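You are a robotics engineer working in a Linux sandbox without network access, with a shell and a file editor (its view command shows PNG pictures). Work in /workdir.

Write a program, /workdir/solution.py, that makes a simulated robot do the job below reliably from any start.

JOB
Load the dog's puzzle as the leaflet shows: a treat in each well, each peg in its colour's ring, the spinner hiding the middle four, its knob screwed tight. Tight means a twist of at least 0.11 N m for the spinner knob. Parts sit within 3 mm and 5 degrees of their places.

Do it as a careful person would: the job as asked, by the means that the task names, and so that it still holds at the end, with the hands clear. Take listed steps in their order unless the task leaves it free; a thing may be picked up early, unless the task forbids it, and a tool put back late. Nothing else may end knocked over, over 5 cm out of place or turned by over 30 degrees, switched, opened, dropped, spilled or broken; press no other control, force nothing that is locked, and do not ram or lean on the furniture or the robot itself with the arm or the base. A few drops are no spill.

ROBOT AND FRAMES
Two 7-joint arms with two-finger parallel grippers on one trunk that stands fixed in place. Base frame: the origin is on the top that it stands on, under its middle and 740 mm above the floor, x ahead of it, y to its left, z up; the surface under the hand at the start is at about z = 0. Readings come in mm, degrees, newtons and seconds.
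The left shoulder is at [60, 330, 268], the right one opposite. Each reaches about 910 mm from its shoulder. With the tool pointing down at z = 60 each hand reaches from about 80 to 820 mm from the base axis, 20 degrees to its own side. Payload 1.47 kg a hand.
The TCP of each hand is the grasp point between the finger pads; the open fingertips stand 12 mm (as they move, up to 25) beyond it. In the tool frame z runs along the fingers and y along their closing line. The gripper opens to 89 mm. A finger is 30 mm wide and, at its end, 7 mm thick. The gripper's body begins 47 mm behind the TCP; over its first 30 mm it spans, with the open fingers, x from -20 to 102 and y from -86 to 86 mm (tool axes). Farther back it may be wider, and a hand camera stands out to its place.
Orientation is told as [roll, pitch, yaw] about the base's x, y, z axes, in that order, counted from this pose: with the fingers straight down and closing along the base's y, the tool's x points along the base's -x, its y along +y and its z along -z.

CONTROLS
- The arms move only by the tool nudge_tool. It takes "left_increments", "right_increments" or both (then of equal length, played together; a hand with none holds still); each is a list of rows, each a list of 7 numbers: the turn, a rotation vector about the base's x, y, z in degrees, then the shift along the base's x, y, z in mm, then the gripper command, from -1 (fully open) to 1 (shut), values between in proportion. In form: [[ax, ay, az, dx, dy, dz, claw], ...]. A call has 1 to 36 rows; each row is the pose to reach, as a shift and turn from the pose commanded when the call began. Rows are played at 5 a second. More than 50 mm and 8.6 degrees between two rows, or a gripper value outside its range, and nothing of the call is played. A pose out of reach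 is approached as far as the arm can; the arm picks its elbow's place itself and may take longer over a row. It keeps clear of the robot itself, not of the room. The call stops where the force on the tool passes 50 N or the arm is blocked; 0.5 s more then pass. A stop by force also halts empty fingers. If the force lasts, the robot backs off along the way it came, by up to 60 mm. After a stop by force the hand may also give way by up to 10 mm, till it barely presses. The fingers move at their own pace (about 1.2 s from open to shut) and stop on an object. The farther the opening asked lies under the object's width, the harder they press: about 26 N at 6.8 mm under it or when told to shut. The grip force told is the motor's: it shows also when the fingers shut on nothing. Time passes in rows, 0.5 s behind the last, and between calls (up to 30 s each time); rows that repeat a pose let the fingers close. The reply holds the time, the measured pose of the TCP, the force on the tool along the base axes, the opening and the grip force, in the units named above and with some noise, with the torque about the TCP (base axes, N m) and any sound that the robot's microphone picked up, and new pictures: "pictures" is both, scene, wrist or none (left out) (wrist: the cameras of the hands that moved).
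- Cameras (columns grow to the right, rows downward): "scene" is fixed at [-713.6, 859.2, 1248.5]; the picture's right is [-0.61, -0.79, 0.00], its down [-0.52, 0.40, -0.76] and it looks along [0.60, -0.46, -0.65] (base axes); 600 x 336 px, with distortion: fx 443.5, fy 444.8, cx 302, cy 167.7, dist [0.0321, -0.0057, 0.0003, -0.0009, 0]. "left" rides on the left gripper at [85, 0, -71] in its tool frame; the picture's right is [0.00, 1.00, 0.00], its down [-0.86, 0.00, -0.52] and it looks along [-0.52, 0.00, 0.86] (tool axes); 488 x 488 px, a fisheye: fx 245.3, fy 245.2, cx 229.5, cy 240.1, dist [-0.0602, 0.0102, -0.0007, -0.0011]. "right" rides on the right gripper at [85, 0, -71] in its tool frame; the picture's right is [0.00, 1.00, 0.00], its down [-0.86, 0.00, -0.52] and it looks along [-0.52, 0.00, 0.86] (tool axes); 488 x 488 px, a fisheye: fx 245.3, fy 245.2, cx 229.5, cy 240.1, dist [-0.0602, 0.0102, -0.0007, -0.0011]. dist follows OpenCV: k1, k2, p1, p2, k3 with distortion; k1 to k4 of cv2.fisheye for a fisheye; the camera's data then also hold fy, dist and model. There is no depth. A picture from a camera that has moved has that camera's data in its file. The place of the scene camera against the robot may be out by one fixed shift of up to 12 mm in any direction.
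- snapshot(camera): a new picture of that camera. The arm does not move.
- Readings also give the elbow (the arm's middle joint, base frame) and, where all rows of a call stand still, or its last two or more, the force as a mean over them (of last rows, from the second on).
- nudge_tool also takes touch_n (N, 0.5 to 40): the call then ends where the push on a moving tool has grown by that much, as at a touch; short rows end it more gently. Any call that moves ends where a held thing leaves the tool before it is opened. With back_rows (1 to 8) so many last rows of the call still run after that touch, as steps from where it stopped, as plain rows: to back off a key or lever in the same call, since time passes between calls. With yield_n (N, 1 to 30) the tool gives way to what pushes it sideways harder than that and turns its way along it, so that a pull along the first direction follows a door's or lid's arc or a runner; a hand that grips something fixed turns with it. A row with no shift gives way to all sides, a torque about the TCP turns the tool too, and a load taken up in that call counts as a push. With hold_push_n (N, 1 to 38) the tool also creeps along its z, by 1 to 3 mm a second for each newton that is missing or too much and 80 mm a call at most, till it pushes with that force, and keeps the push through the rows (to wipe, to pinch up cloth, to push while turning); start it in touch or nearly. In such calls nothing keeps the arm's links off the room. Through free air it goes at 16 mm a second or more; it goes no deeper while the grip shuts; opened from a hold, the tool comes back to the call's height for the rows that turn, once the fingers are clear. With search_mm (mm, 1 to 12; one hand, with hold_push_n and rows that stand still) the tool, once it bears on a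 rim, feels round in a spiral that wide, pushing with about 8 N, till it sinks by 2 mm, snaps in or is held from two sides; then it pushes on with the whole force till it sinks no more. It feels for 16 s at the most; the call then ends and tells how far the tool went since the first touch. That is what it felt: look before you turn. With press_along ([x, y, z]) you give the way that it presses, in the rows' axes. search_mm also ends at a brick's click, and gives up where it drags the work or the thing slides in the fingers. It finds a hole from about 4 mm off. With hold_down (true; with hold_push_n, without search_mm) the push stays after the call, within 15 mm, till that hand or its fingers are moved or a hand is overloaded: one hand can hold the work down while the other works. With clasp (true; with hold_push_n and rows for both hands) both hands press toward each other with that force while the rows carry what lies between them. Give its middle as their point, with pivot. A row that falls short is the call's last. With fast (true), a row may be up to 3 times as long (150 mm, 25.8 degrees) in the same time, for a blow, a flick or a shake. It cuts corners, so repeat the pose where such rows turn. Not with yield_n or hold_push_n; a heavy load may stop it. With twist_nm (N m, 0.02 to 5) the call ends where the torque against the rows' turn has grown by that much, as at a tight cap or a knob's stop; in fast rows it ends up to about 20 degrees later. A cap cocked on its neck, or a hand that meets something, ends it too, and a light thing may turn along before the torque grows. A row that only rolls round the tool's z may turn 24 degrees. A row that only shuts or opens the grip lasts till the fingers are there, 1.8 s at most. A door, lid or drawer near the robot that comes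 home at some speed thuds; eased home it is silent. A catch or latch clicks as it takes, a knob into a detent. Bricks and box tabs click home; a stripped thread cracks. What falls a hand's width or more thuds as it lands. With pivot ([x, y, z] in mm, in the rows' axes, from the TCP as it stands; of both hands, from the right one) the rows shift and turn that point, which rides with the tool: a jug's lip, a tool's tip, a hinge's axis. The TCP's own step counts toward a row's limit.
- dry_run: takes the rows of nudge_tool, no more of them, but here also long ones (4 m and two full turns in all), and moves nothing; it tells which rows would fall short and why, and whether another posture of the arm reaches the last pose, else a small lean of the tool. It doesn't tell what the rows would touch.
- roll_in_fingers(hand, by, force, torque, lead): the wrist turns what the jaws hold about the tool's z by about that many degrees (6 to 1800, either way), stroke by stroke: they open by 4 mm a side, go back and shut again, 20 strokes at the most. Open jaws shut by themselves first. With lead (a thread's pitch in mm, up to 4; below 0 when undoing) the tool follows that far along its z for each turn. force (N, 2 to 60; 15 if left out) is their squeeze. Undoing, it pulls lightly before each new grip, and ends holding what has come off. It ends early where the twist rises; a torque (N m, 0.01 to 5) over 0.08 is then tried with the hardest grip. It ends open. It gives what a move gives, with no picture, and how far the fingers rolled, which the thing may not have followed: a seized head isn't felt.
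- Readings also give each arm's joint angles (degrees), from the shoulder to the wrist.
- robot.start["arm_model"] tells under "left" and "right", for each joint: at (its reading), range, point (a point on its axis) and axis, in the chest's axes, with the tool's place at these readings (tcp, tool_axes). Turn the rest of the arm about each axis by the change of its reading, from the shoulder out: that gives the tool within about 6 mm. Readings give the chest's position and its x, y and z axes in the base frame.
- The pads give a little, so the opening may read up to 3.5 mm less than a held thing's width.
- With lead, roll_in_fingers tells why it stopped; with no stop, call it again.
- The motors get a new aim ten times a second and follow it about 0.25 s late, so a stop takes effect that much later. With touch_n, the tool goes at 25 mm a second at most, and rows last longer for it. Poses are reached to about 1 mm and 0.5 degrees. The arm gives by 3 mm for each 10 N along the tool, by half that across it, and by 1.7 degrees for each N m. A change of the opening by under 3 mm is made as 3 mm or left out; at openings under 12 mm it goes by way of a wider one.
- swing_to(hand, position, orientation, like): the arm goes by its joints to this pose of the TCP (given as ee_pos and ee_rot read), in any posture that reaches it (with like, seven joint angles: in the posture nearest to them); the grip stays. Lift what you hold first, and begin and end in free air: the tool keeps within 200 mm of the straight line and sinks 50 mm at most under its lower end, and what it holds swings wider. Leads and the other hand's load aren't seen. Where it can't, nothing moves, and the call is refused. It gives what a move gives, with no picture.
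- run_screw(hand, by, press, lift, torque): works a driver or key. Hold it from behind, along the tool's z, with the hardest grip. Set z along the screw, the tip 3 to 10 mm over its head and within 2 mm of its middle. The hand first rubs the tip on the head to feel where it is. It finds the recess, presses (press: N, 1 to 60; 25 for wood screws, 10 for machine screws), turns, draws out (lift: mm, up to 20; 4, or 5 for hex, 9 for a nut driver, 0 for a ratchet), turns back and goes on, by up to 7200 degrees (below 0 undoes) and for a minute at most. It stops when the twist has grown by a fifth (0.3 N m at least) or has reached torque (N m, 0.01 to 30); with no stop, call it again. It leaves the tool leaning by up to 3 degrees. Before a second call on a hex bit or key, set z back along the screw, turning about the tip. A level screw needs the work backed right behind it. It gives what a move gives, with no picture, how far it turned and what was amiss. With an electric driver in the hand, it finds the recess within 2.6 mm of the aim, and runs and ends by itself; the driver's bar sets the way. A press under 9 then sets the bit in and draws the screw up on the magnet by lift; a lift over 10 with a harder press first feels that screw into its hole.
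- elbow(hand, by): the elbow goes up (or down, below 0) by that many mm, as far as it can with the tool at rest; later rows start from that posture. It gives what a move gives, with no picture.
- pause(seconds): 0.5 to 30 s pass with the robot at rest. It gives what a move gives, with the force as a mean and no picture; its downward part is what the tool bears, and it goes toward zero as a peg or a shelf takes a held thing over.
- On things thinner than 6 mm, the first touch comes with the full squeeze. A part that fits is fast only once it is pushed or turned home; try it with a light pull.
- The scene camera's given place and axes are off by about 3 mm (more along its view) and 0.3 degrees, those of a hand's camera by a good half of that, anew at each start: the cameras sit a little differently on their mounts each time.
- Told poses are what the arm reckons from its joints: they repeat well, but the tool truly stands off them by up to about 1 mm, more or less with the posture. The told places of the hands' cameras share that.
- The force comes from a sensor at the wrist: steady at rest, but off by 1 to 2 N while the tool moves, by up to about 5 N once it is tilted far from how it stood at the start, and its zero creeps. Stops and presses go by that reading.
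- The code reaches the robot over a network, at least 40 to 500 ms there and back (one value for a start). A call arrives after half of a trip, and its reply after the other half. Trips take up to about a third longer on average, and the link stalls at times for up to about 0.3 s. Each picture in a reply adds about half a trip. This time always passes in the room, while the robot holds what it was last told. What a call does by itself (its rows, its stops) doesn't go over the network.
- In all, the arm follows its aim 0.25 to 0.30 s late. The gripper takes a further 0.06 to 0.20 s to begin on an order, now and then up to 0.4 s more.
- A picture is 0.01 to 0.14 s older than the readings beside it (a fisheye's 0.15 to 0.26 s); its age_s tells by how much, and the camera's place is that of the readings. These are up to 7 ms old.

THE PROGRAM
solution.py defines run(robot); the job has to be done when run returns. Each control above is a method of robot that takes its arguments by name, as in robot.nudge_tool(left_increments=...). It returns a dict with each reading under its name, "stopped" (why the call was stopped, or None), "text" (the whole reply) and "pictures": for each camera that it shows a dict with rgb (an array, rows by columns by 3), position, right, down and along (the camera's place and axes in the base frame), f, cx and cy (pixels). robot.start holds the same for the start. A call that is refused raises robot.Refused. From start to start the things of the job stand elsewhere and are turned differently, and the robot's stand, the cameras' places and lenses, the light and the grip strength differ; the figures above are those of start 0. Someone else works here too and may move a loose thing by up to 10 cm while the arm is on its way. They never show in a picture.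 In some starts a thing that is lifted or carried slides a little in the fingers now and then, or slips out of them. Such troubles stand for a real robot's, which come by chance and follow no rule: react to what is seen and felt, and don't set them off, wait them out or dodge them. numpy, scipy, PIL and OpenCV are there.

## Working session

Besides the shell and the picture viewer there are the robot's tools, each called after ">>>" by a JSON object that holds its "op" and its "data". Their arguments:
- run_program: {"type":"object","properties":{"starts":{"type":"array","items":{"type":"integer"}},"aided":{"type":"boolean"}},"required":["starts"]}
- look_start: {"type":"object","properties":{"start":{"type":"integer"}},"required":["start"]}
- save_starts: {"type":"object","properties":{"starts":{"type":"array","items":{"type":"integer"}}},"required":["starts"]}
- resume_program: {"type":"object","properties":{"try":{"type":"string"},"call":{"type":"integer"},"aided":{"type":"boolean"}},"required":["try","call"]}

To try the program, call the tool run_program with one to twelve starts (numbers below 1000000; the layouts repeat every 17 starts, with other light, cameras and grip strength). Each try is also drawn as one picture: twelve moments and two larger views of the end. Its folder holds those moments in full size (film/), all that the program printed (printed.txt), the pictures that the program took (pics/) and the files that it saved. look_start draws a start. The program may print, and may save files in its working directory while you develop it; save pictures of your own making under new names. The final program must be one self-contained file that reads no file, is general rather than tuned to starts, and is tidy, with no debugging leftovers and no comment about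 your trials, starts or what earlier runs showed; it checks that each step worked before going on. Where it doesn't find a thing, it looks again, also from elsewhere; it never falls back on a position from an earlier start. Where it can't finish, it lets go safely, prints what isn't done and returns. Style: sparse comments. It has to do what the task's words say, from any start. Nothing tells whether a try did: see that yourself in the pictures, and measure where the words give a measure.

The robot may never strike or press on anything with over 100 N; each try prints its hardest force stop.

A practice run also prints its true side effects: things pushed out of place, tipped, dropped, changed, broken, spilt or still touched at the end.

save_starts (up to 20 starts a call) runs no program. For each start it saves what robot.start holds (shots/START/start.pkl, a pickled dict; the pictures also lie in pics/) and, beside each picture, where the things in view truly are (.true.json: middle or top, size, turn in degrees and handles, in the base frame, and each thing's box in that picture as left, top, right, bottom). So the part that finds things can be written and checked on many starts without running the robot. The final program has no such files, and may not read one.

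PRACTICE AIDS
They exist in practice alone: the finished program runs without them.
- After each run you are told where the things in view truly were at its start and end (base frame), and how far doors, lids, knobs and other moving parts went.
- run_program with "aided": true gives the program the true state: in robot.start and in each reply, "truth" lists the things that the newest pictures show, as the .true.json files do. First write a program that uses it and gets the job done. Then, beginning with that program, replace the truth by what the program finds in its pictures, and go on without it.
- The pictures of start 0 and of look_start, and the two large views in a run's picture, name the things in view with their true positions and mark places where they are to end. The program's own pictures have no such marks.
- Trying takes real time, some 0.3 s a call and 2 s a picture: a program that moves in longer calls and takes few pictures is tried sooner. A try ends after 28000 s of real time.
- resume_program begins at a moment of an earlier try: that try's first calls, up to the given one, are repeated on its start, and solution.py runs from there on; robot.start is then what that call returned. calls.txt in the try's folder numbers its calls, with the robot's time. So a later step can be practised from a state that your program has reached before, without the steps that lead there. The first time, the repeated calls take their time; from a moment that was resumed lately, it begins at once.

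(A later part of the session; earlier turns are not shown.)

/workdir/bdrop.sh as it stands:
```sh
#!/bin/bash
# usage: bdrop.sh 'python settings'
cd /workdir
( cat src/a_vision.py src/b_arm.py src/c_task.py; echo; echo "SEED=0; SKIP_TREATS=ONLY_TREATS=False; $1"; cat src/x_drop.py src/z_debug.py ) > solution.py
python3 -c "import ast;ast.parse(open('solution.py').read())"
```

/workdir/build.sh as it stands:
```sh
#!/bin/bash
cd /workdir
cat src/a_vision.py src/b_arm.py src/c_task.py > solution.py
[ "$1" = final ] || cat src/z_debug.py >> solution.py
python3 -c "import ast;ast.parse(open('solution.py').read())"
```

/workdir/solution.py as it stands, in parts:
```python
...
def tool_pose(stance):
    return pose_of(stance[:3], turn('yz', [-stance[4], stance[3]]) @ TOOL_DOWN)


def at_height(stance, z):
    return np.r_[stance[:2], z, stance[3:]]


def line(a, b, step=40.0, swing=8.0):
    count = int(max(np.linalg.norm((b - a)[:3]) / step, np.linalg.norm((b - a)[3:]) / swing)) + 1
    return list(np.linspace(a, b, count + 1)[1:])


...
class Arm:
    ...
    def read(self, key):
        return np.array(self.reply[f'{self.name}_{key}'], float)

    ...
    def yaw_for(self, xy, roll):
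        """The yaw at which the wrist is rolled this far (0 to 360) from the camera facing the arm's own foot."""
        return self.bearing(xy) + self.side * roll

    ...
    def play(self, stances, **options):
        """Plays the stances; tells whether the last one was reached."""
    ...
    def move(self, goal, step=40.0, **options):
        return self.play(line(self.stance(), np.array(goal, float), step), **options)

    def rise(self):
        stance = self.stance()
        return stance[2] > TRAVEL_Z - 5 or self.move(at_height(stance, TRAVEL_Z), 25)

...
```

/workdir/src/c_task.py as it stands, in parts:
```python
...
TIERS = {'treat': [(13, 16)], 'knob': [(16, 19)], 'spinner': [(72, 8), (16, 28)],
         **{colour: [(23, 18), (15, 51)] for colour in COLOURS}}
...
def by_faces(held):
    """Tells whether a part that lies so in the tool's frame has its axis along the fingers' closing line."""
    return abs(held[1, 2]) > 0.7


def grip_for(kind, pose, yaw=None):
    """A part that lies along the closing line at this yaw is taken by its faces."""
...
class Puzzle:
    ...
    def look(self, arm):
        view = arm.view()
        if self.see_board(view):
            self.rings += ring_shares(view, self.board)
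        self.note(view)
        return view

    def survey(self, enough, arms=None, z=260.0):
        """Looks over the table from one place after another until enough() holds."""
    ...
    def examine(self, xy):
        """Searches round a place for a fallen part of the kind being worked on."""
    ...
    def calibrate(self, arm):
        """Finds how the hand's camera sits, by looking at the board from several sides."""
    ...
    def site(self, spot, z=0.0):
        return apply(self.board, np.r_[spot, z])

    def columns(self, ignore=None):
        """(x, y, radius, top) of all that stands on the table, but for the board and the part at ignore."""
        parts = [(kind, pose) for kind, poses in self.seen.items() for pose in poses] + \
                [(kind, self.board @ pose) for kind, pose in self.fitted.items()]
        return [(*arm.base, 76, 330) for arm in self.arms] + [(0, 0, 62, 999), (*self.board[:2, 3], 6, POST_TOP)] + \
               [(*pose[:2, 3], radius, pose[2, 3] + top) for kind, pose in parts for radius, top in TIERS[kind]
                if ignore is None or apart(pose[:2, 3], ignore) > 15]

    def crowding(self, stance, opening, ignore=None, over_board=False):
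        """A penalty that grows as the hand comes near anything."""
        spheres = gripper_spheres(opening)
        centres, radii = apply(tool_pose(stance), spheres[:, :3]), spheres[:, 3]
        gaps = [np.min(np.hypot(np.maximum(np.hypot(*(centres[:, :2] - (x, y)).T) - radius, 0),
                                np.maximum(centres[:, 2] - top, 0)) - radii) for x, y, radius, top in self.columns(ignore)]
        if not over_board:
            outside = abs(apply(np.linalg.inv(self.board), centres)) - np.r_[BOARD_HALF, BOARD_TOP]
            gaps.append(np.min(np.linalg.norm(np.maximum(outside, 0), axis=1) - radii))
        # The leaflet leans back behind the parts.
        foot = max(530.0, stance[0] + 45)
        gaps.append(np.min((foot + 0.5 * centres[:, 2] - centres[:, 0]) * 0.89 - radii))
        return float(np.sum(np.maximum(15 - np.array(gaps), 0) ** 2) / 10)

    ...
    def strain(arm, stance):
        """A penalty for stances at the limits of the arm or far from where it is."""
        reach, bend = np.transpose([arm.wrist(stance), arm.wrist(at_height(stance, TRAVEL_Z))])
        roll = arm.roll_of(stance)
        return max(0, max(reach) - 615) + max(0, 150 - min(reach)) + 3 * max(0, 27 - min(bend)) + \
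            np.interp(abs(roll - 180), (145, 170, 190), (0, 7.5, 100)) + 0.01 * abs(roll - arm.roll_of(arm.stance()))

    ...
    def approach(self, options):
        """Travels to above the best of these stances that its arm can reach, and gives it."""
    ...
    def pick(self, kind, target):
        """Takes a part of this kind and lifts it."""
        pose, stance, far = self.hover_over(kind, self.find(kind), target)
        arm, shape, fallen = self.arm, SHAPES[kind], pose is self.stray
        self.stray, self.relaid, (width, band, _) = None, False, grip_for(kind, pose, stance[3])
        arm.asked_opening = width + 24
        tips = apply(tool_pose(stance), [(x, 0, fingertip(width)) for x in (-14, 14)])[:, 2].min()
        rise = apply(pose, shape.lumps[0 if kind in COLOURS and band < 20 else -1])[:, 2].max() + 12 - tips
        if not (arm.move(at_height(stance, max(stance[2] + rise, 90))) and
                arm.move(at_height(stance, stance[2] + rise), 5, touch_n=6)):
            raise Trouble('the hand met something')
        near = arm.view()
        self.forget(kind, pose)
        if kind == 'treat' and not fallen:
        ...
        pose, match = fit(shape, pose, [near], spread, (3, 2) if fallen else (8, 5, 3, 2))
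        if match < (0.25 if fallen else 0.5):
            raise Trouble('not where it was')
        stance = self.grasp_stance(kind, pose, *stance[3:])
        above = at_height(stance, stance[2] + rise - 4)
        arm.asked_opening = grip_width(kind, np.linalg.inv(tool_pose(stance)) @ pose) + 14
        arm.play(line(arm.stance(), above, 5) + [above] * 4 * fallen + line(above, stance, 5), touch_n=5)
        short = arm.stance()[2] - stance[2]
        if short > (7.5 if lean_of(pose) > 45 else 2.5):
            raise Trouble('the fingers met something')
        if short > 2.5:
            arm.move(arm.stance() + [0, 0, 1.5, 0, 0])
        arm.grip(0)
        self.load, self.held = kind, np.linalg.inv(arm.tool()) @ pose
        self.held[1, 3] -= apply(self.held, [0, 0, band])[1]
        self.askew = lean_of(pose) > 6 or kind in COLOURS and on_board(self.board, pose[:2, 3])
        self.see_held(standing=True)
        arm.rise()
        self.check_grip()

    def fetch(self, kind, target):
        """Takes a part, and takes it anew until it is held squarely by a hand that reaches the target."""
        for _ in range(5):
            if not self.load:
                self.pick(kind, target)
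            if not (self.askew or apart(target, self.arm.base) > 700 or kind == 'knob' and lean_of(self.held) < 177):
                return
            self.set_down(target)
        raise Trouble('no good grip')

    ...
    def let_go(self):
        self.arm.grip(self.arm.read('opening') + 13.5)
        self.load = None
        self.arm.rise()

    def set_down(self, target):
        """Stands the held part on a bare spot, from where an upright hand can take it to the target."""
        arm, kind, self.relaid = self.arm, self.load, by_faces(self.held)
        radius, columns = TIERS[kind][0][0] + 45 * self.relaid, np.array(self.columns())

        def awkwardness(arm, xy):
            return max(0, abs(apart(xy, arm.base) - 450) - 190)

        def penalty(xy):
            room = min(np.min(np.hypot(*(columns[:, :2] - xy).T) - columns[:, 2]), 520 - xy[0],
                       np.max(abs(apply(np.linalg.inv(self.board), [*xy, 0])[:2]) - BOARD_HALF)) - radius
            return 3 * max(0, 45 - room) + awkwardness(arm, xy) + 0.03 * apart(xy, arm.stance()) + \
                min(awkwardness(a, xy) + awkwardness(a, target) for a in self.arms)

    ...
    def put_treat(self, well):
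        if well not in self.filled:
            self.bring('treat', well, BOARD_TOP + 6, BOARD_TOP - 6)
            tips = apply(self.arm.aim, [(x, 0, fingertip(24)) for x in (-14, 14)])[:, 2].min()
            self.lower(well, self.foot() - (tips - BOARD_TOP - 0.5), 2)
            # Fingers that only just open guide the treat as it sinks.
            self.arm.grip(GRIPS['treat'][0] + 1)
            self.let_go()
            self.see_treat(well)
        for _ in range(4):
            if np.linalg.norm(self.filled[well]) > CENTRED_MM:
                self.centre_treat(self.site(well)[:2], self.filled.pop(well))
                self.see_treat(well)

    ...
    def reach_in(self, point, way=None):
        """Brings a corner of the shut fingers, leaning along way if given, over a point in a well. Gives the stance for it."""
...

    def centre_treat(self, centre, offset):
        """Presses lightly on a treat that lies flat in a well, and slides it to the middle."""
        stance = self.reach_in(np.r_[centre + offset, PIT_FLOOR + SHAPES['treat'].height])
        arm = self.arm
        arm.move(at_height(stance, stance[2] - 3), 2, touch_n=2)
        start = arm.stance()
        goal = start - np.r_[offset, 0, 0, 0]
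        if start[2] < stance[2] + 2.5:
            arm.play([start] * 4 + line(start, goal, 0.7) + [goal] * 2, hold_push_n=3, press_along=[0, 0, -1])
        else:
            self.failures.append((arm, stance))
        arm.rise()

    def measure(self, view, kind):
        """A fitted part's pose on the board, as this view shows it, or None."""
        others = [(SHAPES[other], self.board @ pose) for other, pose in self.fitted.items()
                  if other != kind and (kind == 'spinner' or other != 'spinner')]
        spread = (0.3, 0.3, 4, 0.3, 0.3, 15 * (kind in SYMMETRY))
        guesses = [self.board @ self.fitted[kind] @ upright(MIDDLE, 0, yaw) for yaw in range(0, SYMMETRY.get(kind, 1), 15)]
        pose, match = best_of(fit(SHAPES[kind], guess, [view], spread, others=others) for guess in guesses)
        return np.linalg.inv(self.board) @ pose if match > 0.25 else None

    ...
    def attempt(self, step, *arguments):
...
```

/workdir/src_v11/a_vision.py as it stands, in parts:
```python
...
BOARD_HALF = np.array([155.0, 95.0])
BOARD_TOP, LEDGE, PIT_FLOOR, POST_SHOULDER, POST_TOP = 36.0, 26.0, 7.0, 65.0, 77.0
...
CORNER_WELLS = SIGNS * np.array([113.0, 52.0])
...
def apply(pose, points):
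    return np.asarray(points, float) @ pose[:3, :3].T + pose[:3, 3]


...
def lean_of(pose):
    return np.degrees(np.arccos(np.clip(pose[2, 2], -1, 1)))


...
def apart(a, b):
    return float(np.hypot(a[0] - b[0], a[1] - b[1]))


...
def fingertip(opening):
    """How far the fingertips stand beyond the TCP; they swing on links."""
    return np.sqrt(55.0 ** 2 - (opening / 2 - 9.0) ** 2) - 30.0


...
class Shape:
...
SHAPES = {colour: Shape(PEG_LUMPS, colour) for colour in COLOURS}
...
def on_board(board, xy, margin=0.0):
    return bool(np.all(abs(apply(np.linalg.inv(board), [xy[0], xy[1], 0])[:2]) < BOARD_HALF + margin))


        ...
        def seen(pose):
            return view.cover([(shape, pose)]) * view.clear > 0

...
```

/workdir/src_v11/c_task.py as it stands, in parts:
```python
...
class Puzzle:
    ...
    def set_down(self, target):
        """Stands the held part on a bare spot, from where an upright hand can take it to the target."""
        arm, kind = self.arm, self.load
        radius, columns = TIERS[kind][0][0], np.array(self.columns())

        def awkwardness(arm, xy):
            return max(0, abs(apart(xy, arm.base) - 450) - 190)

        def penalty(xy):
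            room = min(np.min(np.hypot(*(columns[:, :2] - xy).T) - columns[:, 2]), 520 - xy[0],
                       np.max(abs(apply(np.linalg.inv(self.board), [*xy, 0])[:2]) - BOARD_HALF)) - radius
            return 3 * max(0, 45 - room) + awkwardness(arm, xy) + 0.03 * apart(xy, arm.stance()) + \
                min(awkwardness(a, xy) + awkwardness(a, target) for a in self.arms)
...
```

```bash
cd /workdir; python3 - <<'E'
p='src/c_task.py'; s=open(p).read()
def rep(a,b):
    global s
    assert s.count(a)==1, a
    s=s.replace(a,b)
rep('''    def crowding(self, stance, opening''','''    def room(self, xy):
        """How far this place on the table is from the board, the leaflet and all else."""
        return min(520 - xy[0], np.max(abs(apply(np.linalg.inv(self.board), [*xy, 0])[:2]) - BOARD_HALF),
                   *(apart(xy, column) - column[2] for column in self.columns()))

    def crowding(self, stance, opening''')
rep('''        radius, columns = TIERS[kind][0][0] + 45 * self.relaid, np.array(self.columns())
''','''        radius = TIERS[kind][0][0] + 45 * self.relaid
''')
rep('''            room = min(np.min(np.hypot(*(columns[:, :2] - xy).T) - columns[:, 2]), 520 - xy[0],
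                       np.max(abs(apply(np.linalg.inv(self.board), [*xy, 0])[:2]) - BOARD_HALF)) - radius
            return 3 * max(0, 45 - room) + awkwardness(arm, xy)''','''            return 3 * max(0, radius + 45 - self.room(xy)) + awkwardness(arm, xy)''')
rep('''        if short > (7.5 if lean_of(pose) > 45 else 2.5):
            raise Trouble''','''        if short > (7.5 if lean_of(pose) > 45 else 2.5):
            self.drag_clear(kind, pose)
            raise Trouble''')
rep('''    def fetch(self, kind, target):''','''    def drag(self, stance, shift):
        """Presses lightly on what the shut fingers meet at this stance, and draws it along."""
        arm = self.arm
        arm.move(at_height(stance, stance[2] - 3), 2, touch_n=2)
        start = arm.stance()
        goal = start + np.r_[shift, 0, 0, 0]
        if start[2] < stance[2] + 2.5:
            way = line(start, goal, max(0.7, np.linalg.norm(shift) / 25))
            arm.play([start] * 4 + way + [goal] * 2, hold_push_n=3, press_along=[0, 0, -1])
        else:
            self.failures.append((arm, stance))
        arm.rise()

    def drag_clear(self, kind, pose):
        """Draws a low part that lies close to the board's side to where the fingers can get round it."""
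        points = apply(pose, np.vstack(SHAPES[kind].lumps))
        top = points[points[:, 2] > points[:, 2].max() - 1].mean(0)
        if top[2] > 49 or points[:, 2].min() > 5 or not on_board(self.board, top, 55):
            return
        way = max(map(heading, range(0, 360, 10)), key=lambda way: self.room(top[:2] + 40 * way))
        top[:2] += way * np.clip(11 - self.room(top[:2]), 0, 11)
        self.arm.rise()
        options = []
        for arm, roll, tilt in itertools.product(self.arms, range(20, 341, 10), (0, 20)):
            stance = np.r_[0, 0, 0, arm.yaw_for(top, roll), tilt]
            stance[:3] = top - apply(tool_pose(stance), [15 * (tilt > 0), 0, fingertip(0)])
            options.append((self.strain(arm, stance) + 3 * self.crowding(stance, 0) + 20 * (arm is not self.arm) + tilt, arm, stance))
            arm.asked_opening = 0
        stance = self.approach(options)
        self.arm.move(at_height(stance, stance[2] + 25), 20)
        self.drag(stance, 40 * way)

    def fetch(self, kind, target):''')
i=s.index("    def centre_treat("); j=s.index("    def measure(")
s=s[:i]+s[j:]
rep('''                self.centre_treat(self.site(well)[:2], self.filled.pop(well))
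''','''                offset = self.filled.pop(well)
                self.drag(self.reach_in(np.r_[self.site(well)[:2] + offset, PIT_FLOOR + SHAPES['treat'].height]), -offset)
''')
open(p,'w').write(s)
E
awk 'length>135' src/c_task.py; grep -n "def on_board" -A4 src/a_vision.py; grep -n "def apart" -A3 src/a_vision.py; grep -n centre_treat src/*.py
cat > src/x_resume3.py <<'E'

# ---- practice harness: goes on with a fallen treat
def _work(self):
    self.arm = min(self.arms, key=lambda a: apart(a.stance(), AT))
    self.let_go(); self.look(self.arm); self.survey(lambda: self.board is not None)
    self.calibrate(self.arm); self.look(self.arm)
    self.seen['treat'] = []; self.kind = 'treat'; self.examine(np.array(AT, float))
    well = max(map(tuple, CORNER_WELLS), key=lambda w: -apart(self.site(w), AT))
    return [] if self.attempt(self.put_treat, well) else ['treat']
Puzzle.work = _work
E
./build.sh; cat src/x_resume3.py >> solution.py; echo "AT=(397,-21); TRIES=4" >> solution.py; grep -n '' runs/054_start2/calls.txt | sed -n 88,100p | cut -c1-150; grep -n 'HARNESS' -B2 runs/054_start2/log.txt | cut -c1-120;  grep -n 'HARNESS' -B1 runs/054_start6/log.txt | cut -c1-120; grep -n 'HARNESS' -B1 runs/054_start9/log.txt | cut -c1-120 | head -6
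```

```text
387:def on_board(board, xy, margin=0.0):
388-    return bool(np.all(abs(apply(np.linalg.inv(board), [xy[0], xy[1], 0])[:2]) < BOARD_HALF + margin))
389-
390-
391-def in_workspace(xy):
56:def apart(a, b):
57-    return float(np.hypot(a[0] - b[0], a[1] - b[1]))
58-
59-
88:88 168.1 s nudge_tool
89:89 168.2 s snapshot
90:90 170.7 s nudge_tool
91:91 172.4 s nudge_tool
92:92 173.9 s nudge_tool
93:93 176.4 s nudge_tool
94:94 176.6 s snapshot
95:95 181.9 s nudge_tool
96:96 182.1 s snapshot
97:97 187.4 s nudge_tool
98:98 187.5 s snapshot
99:99 196.4 s nudge_tool
100:100 196.7 s dry_run
33-#29 t53.3 l move<rise<_align<bring<put_treat  p[223.4, 14.6, 145.3] r[-0.4, 54.8, 13.7] F[0.8, 0.3, -2.8] T0.02 w49.9
34-#30 t55.1 l grip<_align<bring<put_treat  p[223.9, 14.6, 145.1] r[-0.4, 54.9, 13.6] F[1.0, 0.4, -2.7] T0.02 w0.0/22.2 
35:Retrying: HARNESS let treat go, side-wall at [202.  10.]
--
101-#75 t138.9 l move<rise<_align<bring<put_treat  p[408.0, -10.0, 144.9] r[-0.4, 54.9, 52.9] F[1.7, 1.3, -0.3] T-0.08 w
102-#76 t140.8 l grip<_align<bring<put_treat  p[408.1, -9.8, 144.6] r[-0.1, 54.9, 53.2] F[1.6, 1.3, -0.1] T-0.08 w0.0/20
103:Retrying: HARNESS let treat go, side-wall at [396. -27.]
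32-#28 t53.0 l grip<_align<bring<put_treat  p[391.2, 193.5, 144.7] r[-0.1, 55.1, 53.7] F[0.1, 0.3, -0.1] T0.0 w0.0/22.3 
33:Retrying: HARNESS let treat go, side-wall at [377. 175.]
54-#42 t81.2 l grip<_align<bring<put_treat  p[465.3, 84.2, 144.7] r[-0.3, 54.9, -69.7] F[-0.5, -0.5, 0.0] T-0.04 w0.0/22
55:Retrying: HARNESS let treat go, side-wall at [458. 104.]
--
129-#97 t182.2 l grip<_align<bring<put_treat  p[438.8, -41.8, 145.2] r[0.2, 55.0, -102.2] F[-0.3, -0.2, -0.4] T0.03 w0.0
130:Retrying: HARNESS let treat go, side-wall at [444. -20.]
--
```

>>> {"op": "resume_program", "data": {"try": "054_start2", "call": 76}}

```text
start 2: the program ran to its end; ended at 324 s after 94 calls; force stops 0; side effects: none; picture: runs/055_start2/film.png
truly, at the start (base frame, mm): dog puzzle board middle [234.0, -97.0, 39.0], turned 15.0 degrees; dog treat middle [202.0, 306.0, 12.0], turned -82.0 degrees; dog treat middle [205.0, 251.0, 12.0], turned -82.0 degrees; dog treat middle [217.0, 194.0, 12.0], turned -82.0 degrees; dog treat middle [221.0, 135.0, 12.0], turned -82.0 degrees; dog treat middle [259.0, 312.0, 12.0], turned -82.0 degrees; dog treat middle [263.0, 257.0, 12.0], turned -82.0 degrees; dog treat middle [273.0, 203.0, 12.0], turned -82.0 degrees; dog treat middle [279.0, 145.0, 12.0], turned -82.0 degrees; puzzle peg middle [533.0, -415.0, 26.0], turned 173.0 degrees; puzzle peg middle [267.0, -352.0, 26.0], turned -4.0 degrees; puzzle peg middle [450.0, -321.0, 26.0], turned 91.0 degrees; puzzle peg middle [487.0, -192.0, 26.0], turned -50.0 degrees; clover spinner middle [464.0, 210.0, 14.0], turned -131.0 degrees; spinner knob middle [199.0, -305.0, 10.0], turned 91.0 degrees; leaflet middle [686.0, -109.0, 133.0], turned -89.0 degrees
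truly, at the end (base frame, mm): dog puzzle board middle [236.0, -99.0, 39.0], turned 14.0 degrees; dog treat middle [202.0, 306.0, 12.0], turned -82.0 degrees; dog treat middle [205.0, 251.0, 12.0], turned -82.0 degrees; dog treat middle [217.0, 194.0, 12.0], turned -82.0 degrees; dog treat middle [332.0, -22.0, 16.0], turned 132.0 degrees; dog treat middle [259.0, 312.0, 12.0], turned -82.0 degrees; dog treat middle [263.0, 257.0, 12.0], turned -82.0 degrees; dog treat middle [273.0, 203.0, 12.0], turned -82.0 degrees; dog treat middle [213.0, -138.0, 16.0], turned 47.0 degrees; puzzle peg middle [533.0, -415.0, 26.0], turned 173.0 degrees; puzzle peg middle [267.0, -352.0, 26.0], turned -4.0 degrees; puzzle peg middle [450.0, -321.0, 26.0], turned 91.0 degrees; puzzle peg middle [487.0, -192.0, 26.0], turned -50.0 degrees; clover spinner middle [464.0, 210.0, 14.0], turned -131.0 degrees; spinner knob middle [199.0, -305.0, 10.0], turned 91.0 degrees; treat tin middle [240.0, 225.0, 5.0], turned -82.0 degrees
#33 the fingers met something
#57 the fingers met something
#94 The puzzle is loaded.
```

```bash
cd /workdir; grep -v 'fit refine' runs/055_start2/log.txt | grep -v 'look_round\|rise<\|none$\|m0.[0-6]\|calibrate\|move<pick' | sed -n 3,45p | cut -c1-165; ./build.sh; cat src/x_resume3.py >> solution.py; echo "AT=(380,179); TRIES=5" >> solution.py
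```

```text
#19 dry left hand would fall short: row 21, 22, 23, 24, 25, 26, 27, 28, 29, 30 (row 21: joint 7 at its end (1 is at the shoulder); short by 1.0 mm and 92.0 degrees; 
#21 t185.0 l travel<approach<hover_over<pick<fetch  p[403.2, -10.7, 145.1] r[0.0, 40.2, 57.9] F[1.2, 1.1, 0.2] T-0.05 w49.9/0.1 J3=22.9 
   fit pick treat [392.78 -27.55  12.33] yaw 95.4 lean 82.1 d[-0.19 -0.96 -0.  ] m0.97
#26 t191.0 l pick<fetch<bring<put_treat {'touch_n': 5} p[403.3, -11.8, 54.5] r[0.0, 40.1, 57.4] F[1.4, 1.0, 0.6] T-0.04 w40.1/0.1 J3=20.8 stopped in row 9 (left hand
#29 t197.2 l travel<approach<drag_clear<pick<fetch  p[399.6, -18.4, 144.4] r[-0.1, -0.2, 104.2] F[-0.4, 0.1, 0.0] T-0.01 w0.0/22.6 J3=16.9 
#30 t198.7 l move<drag_clear<pick<fetch<bring  p[399.4, -17.7, 75.8] r[-0.1, -0.2, 104.2] F[-0.4, 0.1, 0.3] T-0.01 w0.0/22.8 J3=16.0 
#31 t202.4 l move<drag<drag_clear<pick<fetch {'touch_n': 2} p[399.6, -18.1, 49.0] r[-0.1, -0.2, 104.2] F[-0.5, 0.1, 0.5] T0.0 w0.0/22.9 J3=15.2 stopped in row 14 (le
#32 t209.5 l drag<drag_clear<pick<fetch<bring {'hold_push_n': 3, 'press_along': [0, 0, -1]} p[439.3, -10.9, 30.0] r[-0.1, -0.1, 104.2] F[-0.5, 0.1, 0.1] T0.0 w0.0/22
Retrying: the fingers met something
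#34 t212.9 l grip<let_go<recover<_work  p[439.1, -10.3, 145.0] r[0.2, 0.1, 104.6] F[-0.3, 0.2, 0.1] T-0.01 w13.9/0.0 J3=16.5 
   stray treat from [405.33 -16.06  10.  ] mid [406.27 -17.51  13.28] lean 121 low -0.7 m0.96
#41 dry left hand would fall short: row 26, 27, 28, 29, 30 (row 26: the arm would meet the robot's body; short by 0.0 mm and 85.0 degrees; another posture of the arm
#42 dry left hand would fall short: row 24, 25, 26, 27, 28, 29, 30 (row 24: the arm would meet the robot's body; short by 0.0 mm and 78.0 degrees; another posture of
#43 dry left hand would fall short: row 26, 27, 28, 29, 30 (row 26: the arm would meet the robot's body; short by 0.0 mm and 92.0 degrees; another posture of the arm
#45 t235.8 l travel<approach<hover_over<pick<fetch  p[402.6, -25.7, 144.8] r[0.0, 30.0, -115.1] F[-1.3, -0.9, -0.3] T-0.05 w49.7/0.1 J3=3.8 
   fit pick treat [409.25 -11.2    9.11] yaw -90.3 lean 58.6 d[ 0.06  0.13 -0.  ] m0.86
#50 t242.2 l pick<fetch<bring<put_treat {'touch_n': 5} p[404.0, -25.1, 50.6] r[-0.1, 30.1, -115.2] F[-0.3, 0.2, 0.9] T-0.1 w39.1/0.2 J3=2.7 stopped in row 10 (left h
#53 t246.4 l travel<approach<drag_clear<pick<fetch  p[407.1, -16.5, 144.8] r[0.1, 0.3, -115.3] F[-0.2, 0.2, 0.0] T0.0 w0.0/22.7 J3=5.1 
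#54 t247.9 l move<drag_clear<pick<fetch<bring  p[406.5, -16.5, 75.6] r[0.1, 0.1, -115.2] F[-0.7, 0.1, 0.3] T0.0 w0.0/22.7 J3=4.9 
#55 t251.5 l move<drag<drag_clear<pick<fetch {'touch_n': 2} p[407.0, -16.8, 51.4] r[0.2, 0.0, -115.2] F[-0.7, 0.3, 0.7] T0.0 w0.0/22.6 J3=4.6 stopped in row 14 (left
#56 t258.6 l drag<drag_clear<pick<fetch<bring {'hold_push_n': 3, 'press_along': [0, 0, -1]} p[445.8, -10.1, 33.9] r[0.0, 0.0, -114.8] F[-0.3, 0.0, 0.1] T0.0 w0.0/23.
Retrying: the fingers met something
#58 t262.0 l grip<let_go<recover<_work  p[445.9, -10.5, 145.5] r[0.1, 0.0, -114.8] F[-0.4, 0.1, 0.1] T0.0 w13.9/0.1 J3=4.0 
   stray treat from [415.33  -8.49  10.  ] mid [414.56  -6.62   7.9 ] lean 1 low -0.4 m0.90
#66 t281.5 l travel<approach<hover_over<pick<fetch  p[413.8, -6.0, 144.6] r[-0.1, 0.1, 26.5] F[-0.3, 0.0, 0.0] T0.0 w49.9/0.0 J3=31.1 
   fit pick treat [414.82  -6.79  -0.09] yaw -5.1 lean 0.0 d[ 0.38 -0.32 -0.  ] m0.90
#71 t288.3 l pick<fetch<bring<put_treat {'touch_n': 5} p[415.2, -6.4, 31.9] r[-0.1, 0.1, 26.5] F[-0.2, 0.1, 0.0] T0.0 w40.1/0.0 J3=25.9 
#72 t290.2 l grip<pick<fetch<bring<put_treat  p[415.2, -6.5, 32.2] r[-0.1, 0.1, 26.5] F[-0.3, 0.2, 0.6] T0.0 w24.5/27.6 J3=26.0 
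   fit see_held treat [415.17  -6.53  -0.09] yaw -5.1 lean 0.0 d[ 0.44  0.03 -0.  ] m1.00
#76 t294.4 l travel<approach<bring<put_treat  p[333.1, -21.2, 145.1] r[0.0, 0.1, 37.7] F[-0.3, 0.1, 0.0] T0.0 w24.5/28.3 J3=35.3 
   fit see_held treat [333.23 -21.43 112.74] yaw 6.1 lean 0.1 d[ 0.   -0.3  -0.07] m0.98
   fit see_held treat [333.23 -21.43 112.74] yaw 6.1 lean 0.1 d[ 0.   -0.3   3.93] m0.98
   fit see_held treat [333.68 -21.14 112.19] yaw 6.1 lean 0.1 d[ 0.53 -0.05 -0.55] m0.98
#78 t296.4 l align<bring<put_treat<_work  p[332.7, -21.0, 74.6] r[0.0, 0.1, 37.7] F[-0.2, 0.2, -0.1] T0.0 w24.5/27.7 J3=33.4 
   fit see_held treat [332.82 -21.22  42.54] yaw 6.1 lean 0.1 d[0.   0.01 0.3 ] m0.83
   fit see_held treat [333.58 -20.67  41.59] yaw 6.1 lean 0.1 d[ 0.93 -0.03 -0.95] m0.84
#80 t299.4 l lower<put_treat<_work {'touch_n': 2} p[333.6, -21.3, 61.4] r[0.0, 0.1, 37.7] F[-0.4, 0.1, 0.0] T-0.01 w24.5/27.9 J3=32.5 
#81 t300.6 l grip<put_treat<_work  p[333.6, -21.3, 61.5] r[0.0, 0.1, 37.7] F[-0.3, 0.1, 0.0] T0.0 w27.1/0.1 J3=32.5 
#82 t302.1 l grip<let_go<put_treat<_work  p[333.6, -21.3, 61.4] r[0.0, 0.1, 37.7] F[-0.5, 0.2, 0.0] T0.0 w40.1/0.0 J3=32.5 
   fit flat_treat board [334.43 -22.38   7.  ] yaw -0.0 lean 0.0 d[ 1.68 -1.26 -0.  ] m1.00
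#86 t307.4 l travel<approach<reach_in<put_treat  p[340.6, -18.6, 145.1] r[0.4, 45.0, 28.1] F[0.7, 0.8, -1.6] T0.03 w0.0/21.7 J3=31.4 
#87 t308.9 l move<reach_in<put_treat<_work  p[340.0, -19.9, 75.4] r[0.5, 45.1, 28.2] F[0.8, 0.7, -1.7] T0.01 w0.0/22.0 J3=30.2 
#88 t312.4 l move<drag<put_treat<_work {'touch_n': 2} p[340.3, -19.6, 51.7] r[0.4, 45.0, 28.1] F[0.7, 0.6, -1.0] T0.02 w0.0/21.0 J3=29.6 stopped in row 14 (left hand
```

>>> {"op": "resume_program", "data": {"try": "054_start6", "call": 28}}

```text
start 6: the program ran to its end; ended at 217 s after 88 calls; force stops 0; side effects: none; picture: runs/056_start6/film.png
truly, at the start (base frame, mm): dog puzzle board middle [269.0, 19.0, 39.0], turned 80.0 degrees; dog treat middle [251.0, 483.0, 12.0], turned -105.0 degrees; dog treat middle [233.0, 430.0, 12.0], turned -105.0 degrees; dog treat middle [222.0, 374.0, 12.0], turned -105.0 degrees; dog treat middle [204.0, 317.0, 12.0], turned -105.0 degrees; dog treat middle [306.0, 466.0, 12.0], turned -105.0 degrees; dog treat middle [289.0, 414.0, 12.0], turned -105.0 degrees; dog treat middle [278.0, 360.0, 12.0], turned -105.0 degrees; dog treat middle [261.0, 304.0, 12.0], turned -105.0 degrees; puzzle peg middle [319.0, -372.0, 26.0], turned 144.0 degrees; puzzle peg middle [529.0, -209.0, 26.0], turned 116.0 degrees; puzzle peg middle [365.0, -229.0, 26.0], turned 111.0 degrees; puzzle peg middle [465.0, -79.0, 26.0], turned 95.0 degrees; clover spinner middle [468.0, 369.0, 14.0], turned 69.0 degrees; spinner knob middle [389.0, -316.0, 10.0], turned -171.0 degrees; treat tin middle [256.0, 393.0, 5.0], turned -105.0 degrees
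truly, at the end (base frame, mm): dog puzzle board middle [269.0, 19.0, 39.0], turned 80.0 degrees; dog treat middle [251.0, 483.0, 12.0], turned -105.0 degrees; dog treat middle [233.0, 430.0, 12.0], turned -105.0 degrees; dog treat middle [222.0, 374.0, 12.0], turned -105.0 degrees; dog treat middle [204.0, 317.0, 12.0], turned -105.0 degrees; dog treat middle [341.0, 120.0, 16.0], turned -23.0 degrees; dog treat middle [289.0, 414.0, 12.0], turned -105.0 degrees; dog treat middle [278.0, 360.0, 12.0], turned -105.0 degrees; dog treat middle [261.0, 304.0, 12.0], turned -105.0 degrees; puzzle peg middle [319.0, -372.0, 26.0], turned 144.0 degrees; puzzle peg middle [529.0, -209.0, 26.0], turned 116.0 degrees; puzzle peg middle [365.0, -229.0, 26.0], turned 111.0 degrees; puzzle peg middle [465.0, -79.0, 26.0], turned 95.0 degrees; clover spinner middle [468.0, 369.0, 14.0], turned 69.0 degrees; spinner knob middle [389.0, -316.0, 10.0], turned -171.0 degrees; treat tin middle [256.0, 393.0, 5.0], turned -105.0 degrees
#33 the fingers met something
#88 The puzzle is loaded.
```

```bash
cd /workdir; ./build.sh; cat src/x_resume3.py >> solution.py; echo "AT=(442,-20); TRIES=5" >> solution.py
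```

```text
(no output)
```

>>> {"op": "resume_program", "data": {"try": "054_start9", "call": 97}}

```text
start 9: the program ran to its end; ended at 400 s after 105 calls; force stops 0; side effects: none; picture: runs/057_start9/film.png
truly, at the start (base frame, mm): dog puzzle board middle [333.0, -16.0, 39.0], turned -95.0 degrees; dog treat middle [317.0, 446.0, 12.0], turned -115.0 degrees; dog treat middle [290.0, 397.0, 12.0], turned -115.0 degrees; dog treat middle [270.0, 343.0, 12.0], turned -115.0 degrees; dog treat middle [241.0, 291.0, 12.0], turned -115.0 degrees; dog treat middle [369.0, 420.0, 12.0], turned -115.0 degrees; dog treat middle [343.0, 371.0, 12.0], turned -115.0 degrees; dog treat middle [322.0, 320.0, 12.0], turned -115.0 degrees; dog treat middle [295.0, 268.0, 12.0], turned -115.0 degrees; puzzle peg middle [422.0, -257.0, 26.0], turned -172.0 degrees; puzzle peg middle [252.0, -238.0, 26.0], turned 44.0 degrees; puzzle peg middle [320.0, -406.0, 26.0], turned -54.0 degrees; puzzle peg middle [504.0, -160.0, 26.0], turned -132.0 degrees; clover spinner middle [536.0, 376.0, 14.0], turned 177.0 degrees; spinner knob middle [528.0, -296.0, 10.0], turned 5.0 degrees; treat tin middle [306.0, 357.0, 5.0], turned -115.0 degrees
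truly, at the end (base frame, mm): dog puzzle board middle [332.0, -16.0, 39.0], turned -95.0 degrees; dog treat middle [317.0, 446.0, 12.0], turned -115.0 degrees; dog treat middle [290.0, 397.0, 12.0], turned -115.0 degrees; dog treat middle [270.0, 343.0, 12.0], turned -115.0 degrees; dog treat middle [241.0, 291.0, 12.0], turned -115.0 degrees; dog treat middle [362.0, -51.0, 16.0], turned -98.0 degrees; dog treat middle [393.0, 92.0, 16.0], turned -119.0 degrees; dog treat middle [322.0, 320.0, 12.0], turned -115.0 degrees; dog treat middle [295.0, 268.0, 12.0], turned -115.0 degrees; puzzle peg middle [422.0, -257.0, 26.0], turned -172.0 degrees; puzzle peg middle [252.0, -238.0, 26.0], turned 44.0 degrees; puzzle peg middle [320.0, -406.0, 26.0], turned -54.0 degrees; puzzle peg middle [504.0, -160.0, 26.0], turned -132.0 degrees; clover spinner middle [536.0, 376.0, 14.0], turned 177.0 degrees; spinner knob middle [528.0, -296.0, 10.0], turned 5.0 degrees; treat tin middle [306.0, 357.0, 5.0], turned -115.0 degrees
#33 the fingers met something
#105 The puzzle is loaded.
```

```bash
cd /workdir; rm -rf src_v12; cp -r src src_v12; ./bdrop.sh "SEED=23; ONLY_TREATS=True; PLAN=[('treat','side-wall'),('treat','none')]*4"; cat >> solution.py <<'E'

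_pt0 = Puzzle.put_treat
Puzzle.put_treat = lambda self, well: _pt0(self, well) if _PLAN else None
E
```

```text
(no output)
```

>>> {"op": "run_program", "data": {"starts": [11,12,14,16], "aided": true}}

```text
start 11: the program ran to its end; ended at 654 s after 301 calls; force stops 0; side effects: none; picture: runs/058_start11/film.png
truly, at the start (base frame, mm): dog puzzle board middle [345.0, -256.0, 39.0], turned -91.0 degrees; dog treat middle [134.0, 121.0, 12.0], turned -62.0 degrees; dog treat middle [157.0, 71.0, 12.0], turned -62.0 degrees; dog treat middle [188.0, 22.0, 12.0], turned -62.0 degrees; dog treat middle [213.0, -32.0, 12.0], turned -62.0 degrees; dog treat middle [186.0, 147.0, 12.0], turned -62.0 degrees; dog treat middle [209.0, 97.0, 12.0], turned -62.0 degrees; dog treat middle [238.0, 50.0, 12.0], turned -62.0 degrees; dog treat middle [263.0, -2.0, 12.0], turned -62.0 degrees; puzzle peg middle [426.0, -542.0, 26.0], turned -6.0 degrees; puzzle peg middle [310.0, -481.0, 26.0], turned -131.0 degrees; puzzle peg middle [164.0, -261.0, 26.0], turned -141.0 degrees; puzzle peg middle [514.0, -233.0, 26.0], turned 37.0 degrees; clover spinner middle [540.0, 54.0, 14.0], turned -179.0 degrees; spinner knob middle [539.0, -369.0, 10.0], turned 145.0 degrees; leaflet middle [684.0, -265.0, 133.0], turned -90.0 degrees
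truly, at the end (base frame, mm): dog puzzle board middle [343.0, -257.0, 39.0], turned -92.0 degrees; dog treat middle [134.0, 121.0, 12.0], turned -62.0 degrees; dog treat middle [157.0, 71.0, 12.0], turned -62.0 degrees; dog treat middle [310.0, -225.0, 16.0], turned -64.0 degrees; dog treat middle [310.0, -289.0, 16.0], turned 160.0 degrees; dog treat middle [186.0, 147.0, 12.0], turned -62.0 degrees; dog treat middle [389.0, -89.0, 13.0], turned 133.0 degrees; dog treat middle [377.0, -224.0, 16.0], turned -154.0 degrees; dog treat middle [375.0, -291.0, 16.0], turned -139.0 degrees; puzzle peg middle [426.0, -542.0, 26.0], turned -6.0 degrees; puzzle peg middle [310.0, -481.0, 26.0], turned -131.0 degrees; puzzle peg middle [164.0, -261.0, 26.0], turned -141.0 degrees; puzzle peg middle [514.0, -233.0, 26.0], turned 37.0 degrees; clover spinner middle [540.0, 54.0, 14.0], turned -179.0 degrees; spinner knob middle [539.0, -369.0, 10.0], turned 145.0 degrees; juicer auger middle [395.0, 695.0, 38.0], turned -90.0 degrees
#40 HARNESS let treat go, side-wall at [ 455. -394.]
#47 EXAMINED treat stray (array([ 452.7, -400.1,   12.9]), 90) truth [([453, -400, 12], 90)]
#61 the fingers met something
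#68 EXAMINED treat stray (array([ 458.8, -421.3,    7.9]), 0) truth [([459, -421, 8], 180)]
#108 HARNESS let treat go, side-wall at [ 455. -329.]
#115 EXAMINED treat stray (array([ 456.9, -335.1,   12.7]), 87) truth [([456, -335, 12], 90)]
#129 the fingers met something
#136 EXAMINED treat stray (array([ 461.1, -354.7,    7.9]), 0) truth [([461, -354, 8], 180)]
#175 HARNESS let treat go, side-wall at [336. -84.]
#182 EXAMINED treat stray None truth [([335, -82, 12], 90)]
#224 HARNESS let treat go, side-wall at [357. -85.]
#231 EXAMINED treat stray (array([389.4, -89.3,  13. ]), 89) truth [([333, -85, 12], 90), ([389, -89, 13], 90)
#246 not where it was
#254 EXAMINED treat stray (array([333. , -83.9,  12.8]), 86) truth [([333, -85, 12], 90), ([389, -89, 13], 90)
#278 EXAMINED treat stray (array([341.8, -38.8,   7.5]), 0) truth [([342, -39, 8], 0), ([389, -89, 13], 90)]
#301 The puzzle is loaded.

start 12: the program ran to its end; ended at 804 s after 429 calls; force stops 0; side effects: none; picture: runs/058_start12/film.png
truly, at the start (base frame, mm): dog puzzle board middle [290.0, 35.0, 39.0], turned -90.0 degrees; dog treat middle [169.0, 481.0, 12.0], turned -76.0 degrees; dog treat middle [179.0, 426.0, 12.0], turned -76.0 degrees; dog treat middle [196.0, 371.0, 12.0], turned -76.0 degrees; dog treat middle [207.0, 312.0, 12.0], turned -76.0 degrees; dog treat middle [225.0, 493.0, 12.0], turned -76.0 degrees; dog treat middle [236.0, 439.0, 12.0], turned -76.0 degrees; dog treat middle [252.0, 386.0, 12.0], turned -76.0 degrees; dog treat middle [264.0, 329.0, 12.0], turned -76.0 degrees; puzzle peg middle [305.0, -197.0, 26.0], turned 96.0 degrees; puzzle peg middle [328.0, -321.0, 26.0], turned 162.0 degrees; puzzle peg middle [87.0, -109.0, 26.0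], turned -99.0 degrees; puzzle peg middle [457.0, -45.0, 26.0], turned 173.0 degrees; clover spinner middle [429.0, 332.0, 14.0], turned -117.0 degrees; spinner knob middle [116.0, -8.0, 10.0], turned -120.0 degrees; leaflet middle [634.0, 35.0, 133.0], turned -90.0 degrees
truly, at the end (base frame, mm): dog puzzle board middle [289.0, 35.0, 39.0], turned -90.0 degrees; dog treat middle [169.0, 481.0, 12.0], turned -76.0 degrees; dog treat middle [179.0, 426.0, 12.0], turned -76.0 degrees; dog treat middle [196.0, 371.0, 12.0], turned -76.0 degrees; dog treat middle [207.0, 312.0, 12.0], turned -76.0 degrees; dog treat middle [322.0, 3.0, 16.0], turned -16.0 degrees; dog treat middle [257.0, 3.0, 16.0], turned -86.0 degrees; dog treat middle [257.0, 68.0, 16.0], turned -113.0 degrees; dog treat middle [323.0, 68.0, 16.0], turned 32.0 degrees; puzzle peg middle [305.0, -197.0, 26.0], turned 96.0 degrees; puzzle peg middle [328.0, -321.0, 26.0], turned 162.0 degrees; puzzle peg middle [86.0, -110.0, 26.0], turned -99.0 degrees; puzzle peg middle [457.0, -45.0, 26.0], turned 173.0 degrees; clover spinner middle [429.0, 332.0, 14.0], turned -117.0 degrees; spinner knob middle [116.0, -8.0, 10.0], turned -120.0 degrees; treat tin middle [216.0, 404.0, 5.0], turned -76.0 degrees
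#51 HARNESS let treat go, side-wall at [402.  99.]
#58 EXAMINED treat stray (array([406. , 100.1,  13.3]), 89) truth [([406, 99, 12], 90)]
#72 the fingers met something
#79 EXAMINED treat stray (array([411. ,  95.4,  12.4]), 88) truth [([411, 95, 12], 90)]
#94 the fingers met something
#101 EXAMINED treat stray (array([422.9,  88.7,  12.8]), 82) truth [([423, 87, 12], 90)]
#123 EXAMINED treat stray (array([460.8,  99.3,   7.4]), 0) truth [([461, 99, 8], 0)]
#181 HARNESS let treat go, side-wall at [179. -90.]
#198 EXAMINED treat stray (array([181.3, -91.8,  13.6]), 48) truth [([181, -91, 14], 49)]
#214 the fingers met something
#222 EXAMINED treat stray (array([170.5, -83.9,  13.3]), 84) truth [([171, -85, 12], 90)]
#247 EXAMINED treat stray (array([ 163. , -181.8,    7.3]), 0) truth [([163, -181, 8], 0)]
#290 HARNESS let treat go, side-wall at [401.  66.]
#297 EXAMINED treat stray (array([397.5,  56.5,   7.8]), 0) truth [([397, 56, 8], 0)]
#336 HARNESS let treat go, side-wall at [400.  67.]
#343 EXAMINED treat stray (array([405.5,  58.9,  12.4]), 90) truth [([406, 58, 12], 90)]
#349 not where it was
#357 EXAMINED treat stray (array([405.4,  58.4,  13. ]), 85) truth [([406, 58, 12], 90)]
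#372 the fingers met something
#379 EXAMINED treat stray (array([417.6,  51.6,  13. ]), 82) truth [([417, 50, 12], 90)]
#404 EXAMINED treat stray (array([458.9,  62.7,   8.4]), 0) truth [([459, 63, 8], 180)]
#429 The puzzle is loaded.

start 14: the program ran to its end; ended at 707 s after 372 calls; force stops 0; side effects: none; picture: runs/058_start14/film.png
truly, at the start (base frame, mm): dog puzzle board middle [313.0, 28.0, 39.0], turned -17.0 degrees; dog treat middle [249.0, 465.0, 12.0], turned -101.0 degrees; dog treat middle [235.0, 412.0, 12.0], turned -101.0 degrees; dog treat middle [228.0, 354.0, 12.0], turned -101.0 degrees; dog treat middle [213.0, 297.0, 12.0], turned -101.0 degrees; dog treat middle [306.0, 452.0, 12.0], turned -101.0 degrees; dog treat middle [292.0, 399.0, 12.0], turned -101.0 degrees; dog treat middle [284.0, 344.0, 12.0], turned -101.0 degrees; dog treat middle [271.0, 288.0, 12.0], turned -101.0 degrees; puzzle peg middle [457.0, -228.0, 26.0], turned -85.0 degrees; puzzle peg middle [180.0, -193.0, 26.0], turned -146.0 degrees; puzzle peg middle [305.0, -248.0, 26.0], turned -153.0 degrees; puzzle peg middle [88.0, -235.0, 26.0], turned 124.0 degrees; clover spinner middle [461.0, 405.0, 14.0], turned 114.0 degrees; spinner knob middle [282.0, -394.0, 10.0], turned 95.0 degrees; treat tin middle [259.0, 376.0, 5.0], turned -101.0 degrees
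truly, at the end (base frame, mm): dog puzzle board middle [313.0, 29.0, 39.0], turned -18.0 degrees; dog treat middle [354.0, 51.0, 16.0], turned 100.0 degrees; dog treat middle [235.0, 412.0, 12.0], turned -101.0 degrees; dog treat middle [228.0, 354.0, 12.0], turned -101.0 degrees; dog treat middle [213.0, 297.0, 12.0], turned -101.0 degrees; dog treat middle [334.0, -11.0, 16.0], turned -24.0 degrees; dog treat middle [272.0, 9.0, 16.0], turned 31.0 degrees; dog treat middle [292.0, 70.0, 16.0], turned -63.0 degrees; dog treat middle [271.0, 288.0, 12.0], turned -101.0 degrees; puzzle peg middle [457.0, -228.0, 26.0], turned -85.0 degrees; puzzle peg middle [180.0, -193.0, 26.0], turned -146.0 degrees; puzzle peg middle [305.0, -248.0, 26.0], turned -153.0 degrees; puzzle peg middle [88.0, -235.0, 26.0], turned 124.0 degrees; clover spinner middle [461.0, 405.0, 14.0], turned 114.0 degrees; spinner knob middle [282.0, -394.0, 10.0], turned 95.0 degrees; treat tin middle [259.0, 376.0, 5.0], turned -101.0 degrees
#54 HARNESS let treat go, side-wall at [177. -47.]
#61 EXAMINED treat stray (array([178.2, -52.7,  13.2]), 89) truth [([178, -53, 12], 90)]
#75 the fingers met something
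#82 EXAMINED treat stray (array([164. , -65. ,  13.1]), 89) truth [([164, -66, 12], 90)]
#114 EXAMINED treat stray (array([ 179.9, -100. ,    7.5]), 0) truth [([180, -100, 8], 0)]
#155 HARNESS let treat go, side-wall at [313. 146.]
#162 EXAMINED treat stray (array([315.1, 148.5,  12.2]), 90) truth [([315, 148, 12], 90)]
#176 the fingers met something
#183 EXAMINED treat stray (array([316.8, 158.5,  12.8]), 58) truth [([317, 158, 14], 122)]
#205 EXAMINED treat stray (array([321.5, 200.4,   7.4]), 0) truth [([321, 200, 8], 180)]
#255 HARNESS let treat go, side-wall at [231. -62.]
#262 EXAMINED treat stray (array([232.1, -66.4,  12.5]), 89) truth [([232, -67, 12], 90)]
#276 the fingers met something
#283 EXAMINED treat stray (array([231.4, -84.7,   7.7]), 0) truth [([232, -85, 8], 180)]
#322 HARNESS let treat go, side-wall at [271. -74.]
#329 EXAMINED treat stray (array([270.7, -77.1,  12.9]), 89) truth [([270, -78, 12], 90)]
#344 the fingers met something
#351 EXAMINED treat stray (array([267. , -93.5,   7.8]), 0) truth [([267, -94, 8], 180)]
#372 The puzzle is loaded.

start 16: the program ran to its end; ended at 685 s after 368 calls; force stops 0; side effects: none; picture: runs/058_start16/film.png
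truly, at the start (base frame, mm): dog puzzle board middle [280.0, 40.0, 39.0], turned 82.0 degrees; dog treat middle [257.0, 456.0, 12.0], turned -113.0 degrees; dog treat middle [232.0, 407.0, 12.0], turned -113.0 degrees; dog treat middle [213.0, 352.0, 12.0], turned -113.0 degrees; dog treat middle [186.0, 299.0, 12.0], turned -113.0 degrees; dog treat middle [310.0, 431.0, 12.0], turned -113.0 degrees; dog treat middle [285.0, 382.0, 12.0], turned -113.0 degrees; dog treat middle [266.0, 330.0, 12.0], turned -113.0 degrees; dog treat middle [241.0, 278.0, 12.0], turned -113.0 degrees; puzzle peg middle [419.0, -420.0, 26.0], turned -78.0 degrees; puzzle peg middle [491.0, -23.0, 26.0], turned -146.0 degrees; puzzle peg middle [461.0, -130.0, 26.0], turned 121.0 degrees; puzzle peg middle [344.0, -392.0, 26.0], turned 40.0 degrees; clover spinner middle [502.0, 360.0, 14.0], turned 120.0 degrees; spinner knob middle [361.0, -287.0, 10.0], turned 151.0 degrees; leaflet middle [656.0, 16.0, 133.0], turned -95.0 degrees
truly, at the end (base frame, mm): dog puzzle board middle [278.0, 41.0, 39.0], turned 82.0 degrees; dog treat middle [242.0, 13.0, 16.0], turned 41.0 degrees; dog treat middle [232.0, 407.0, 12.0], turned -113.0 degrees; dog treat middle [213.0, 352.0, 12.0], turned -113.0 degrees; dog treat middle [186.0, 299.0, 12.0], turned -113.0 degrees; dog treat middle [314.0, 68.0, 16.0], turned -10.0 degrees; dog treat middle [251.0, 77.0, 16.0], turned 107.0 degrees; dog treat middle [241.0, 278.0, 12.0], turned -113.0 degrees; puzzle peg middle [419.0, -420.0, 26.0], turned -78.0 degrees; puzzle peg middle [491.0, -23.0, 26.0], turned -146.0 degrees; puzzle peg middle [461.0, -130.0, 26.0], turned 121.0 degrees; puzzle peg middle [344.0, -392.0, 26.0], turned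 40.0 degrees; clover spinner middle [502.0, 360.0, 14.0], turned 120.0 degrees; spinner knob middle [361.0, -287.0, 10.0], turned 151.0 degrees; treat tin middle [249.0, 366.0, 5.0], turned -113.0 degrees; can of pet food middle [705.0, -505.0, 55.0], turned -115.0 degrees
#28 HARNESS let treat go, side-wall at [ 315. -138.]
#35 EXAMINED treat stray (array([ 313.1, -140.4,   12.8]), 89) truth [([313, -141, 12], 90)]
#49 the fingers met something
#56 EXAMINED treat stray (array([ 306.1, -157.2,    7.3]), 0) truth [([306, -157, 8], 180)]
#96 HARNESS let treat go, side-wall at [411. 156.]
#103 EXAMINED treat stray (array([415.8, 159.7,  11.6]), 89) truth [([416, 160, 12], 90)]
#118 the fingers met something
#125 EXAMINED treat stray (array([430.1, 147.3,  12.3]), 89) truth [([430, 147, 12], 90)]
#151 EXAMINED treat stray (array([398.3, 546.2,  13. ]), 80) truth [([398, 547, 12], 90)]
#175 EXAMINED treat stray (array([401.7, 535.7,   8. ]), 0) truth [([402, 536, 8], 180)]
#218 HARNESS let treat go, side-wall at [ 234. -126.]
#225 EXAMINED treat stray (array([ 221.2, -125.5,    7.1]), 0) truth [([221, -126, 8], 0)]
#264 HARNESS let treat go, side-wall at [382. -45.]
#271 EXAMINED treat stray (array([378.4, -49.1,  12.9]), 82) truth [([378, -50, 12], 90)]
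#285 the fingers met something
#292 EXAMINED treat stray (array([389.7, -56.4,  13.5]), 79) truth [([389, -57, 12], 90)]
#323 EXAMINED treat stray (array([ 266.9, -223.8,   12.4]), 90) truth [([267, -224, 12], 90)]
#346 EXAMINED treat stray (array([ 303.5, -220.2,    7.5]), 0) truth [([303, -221, 8], 180)]
#368 The puzzle is loaded.
```

```bash
cd /workdir; python3 - <<'E'
p='src/c_task.py'; s=open(p).read()
def rep(a,b):
    global s
    assert s.count(a)==1, a
    s=s.replace(a,b)
rep("        self.stray, self.relaid, (width, band, _) = None, False, grip_for(kind, pose, stance[3])\n","        self.stray, self.relaid = None, False\n        width, band, _ = grip_for(kind, pose, stance[3])\n")
rep("""        arm, kind, self.relaid = self.arm, self.load, by_faces(self.held)
""","""        arm, kind = self.arm, self.load
        self.relaid = by_faces(self.held)
""")
open(p,'w').write(s)
E
./build.sh final; awk 'length>135' solution.py; python3 -m pyflakes solution.py 2>&1 | head; rm -rf src_v12; cp -r src src_v12; cp solution.py final_v12.py; md5sum solution.py; wc -l solution.py; grep -n "open(\|truth\|HARNESS\|debug" solution.py
```

```text
python3.13: No module named pyflakes
03be3d34f65f587bbfdcb86ede97afdf  solution.py
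1565 solution.py
```

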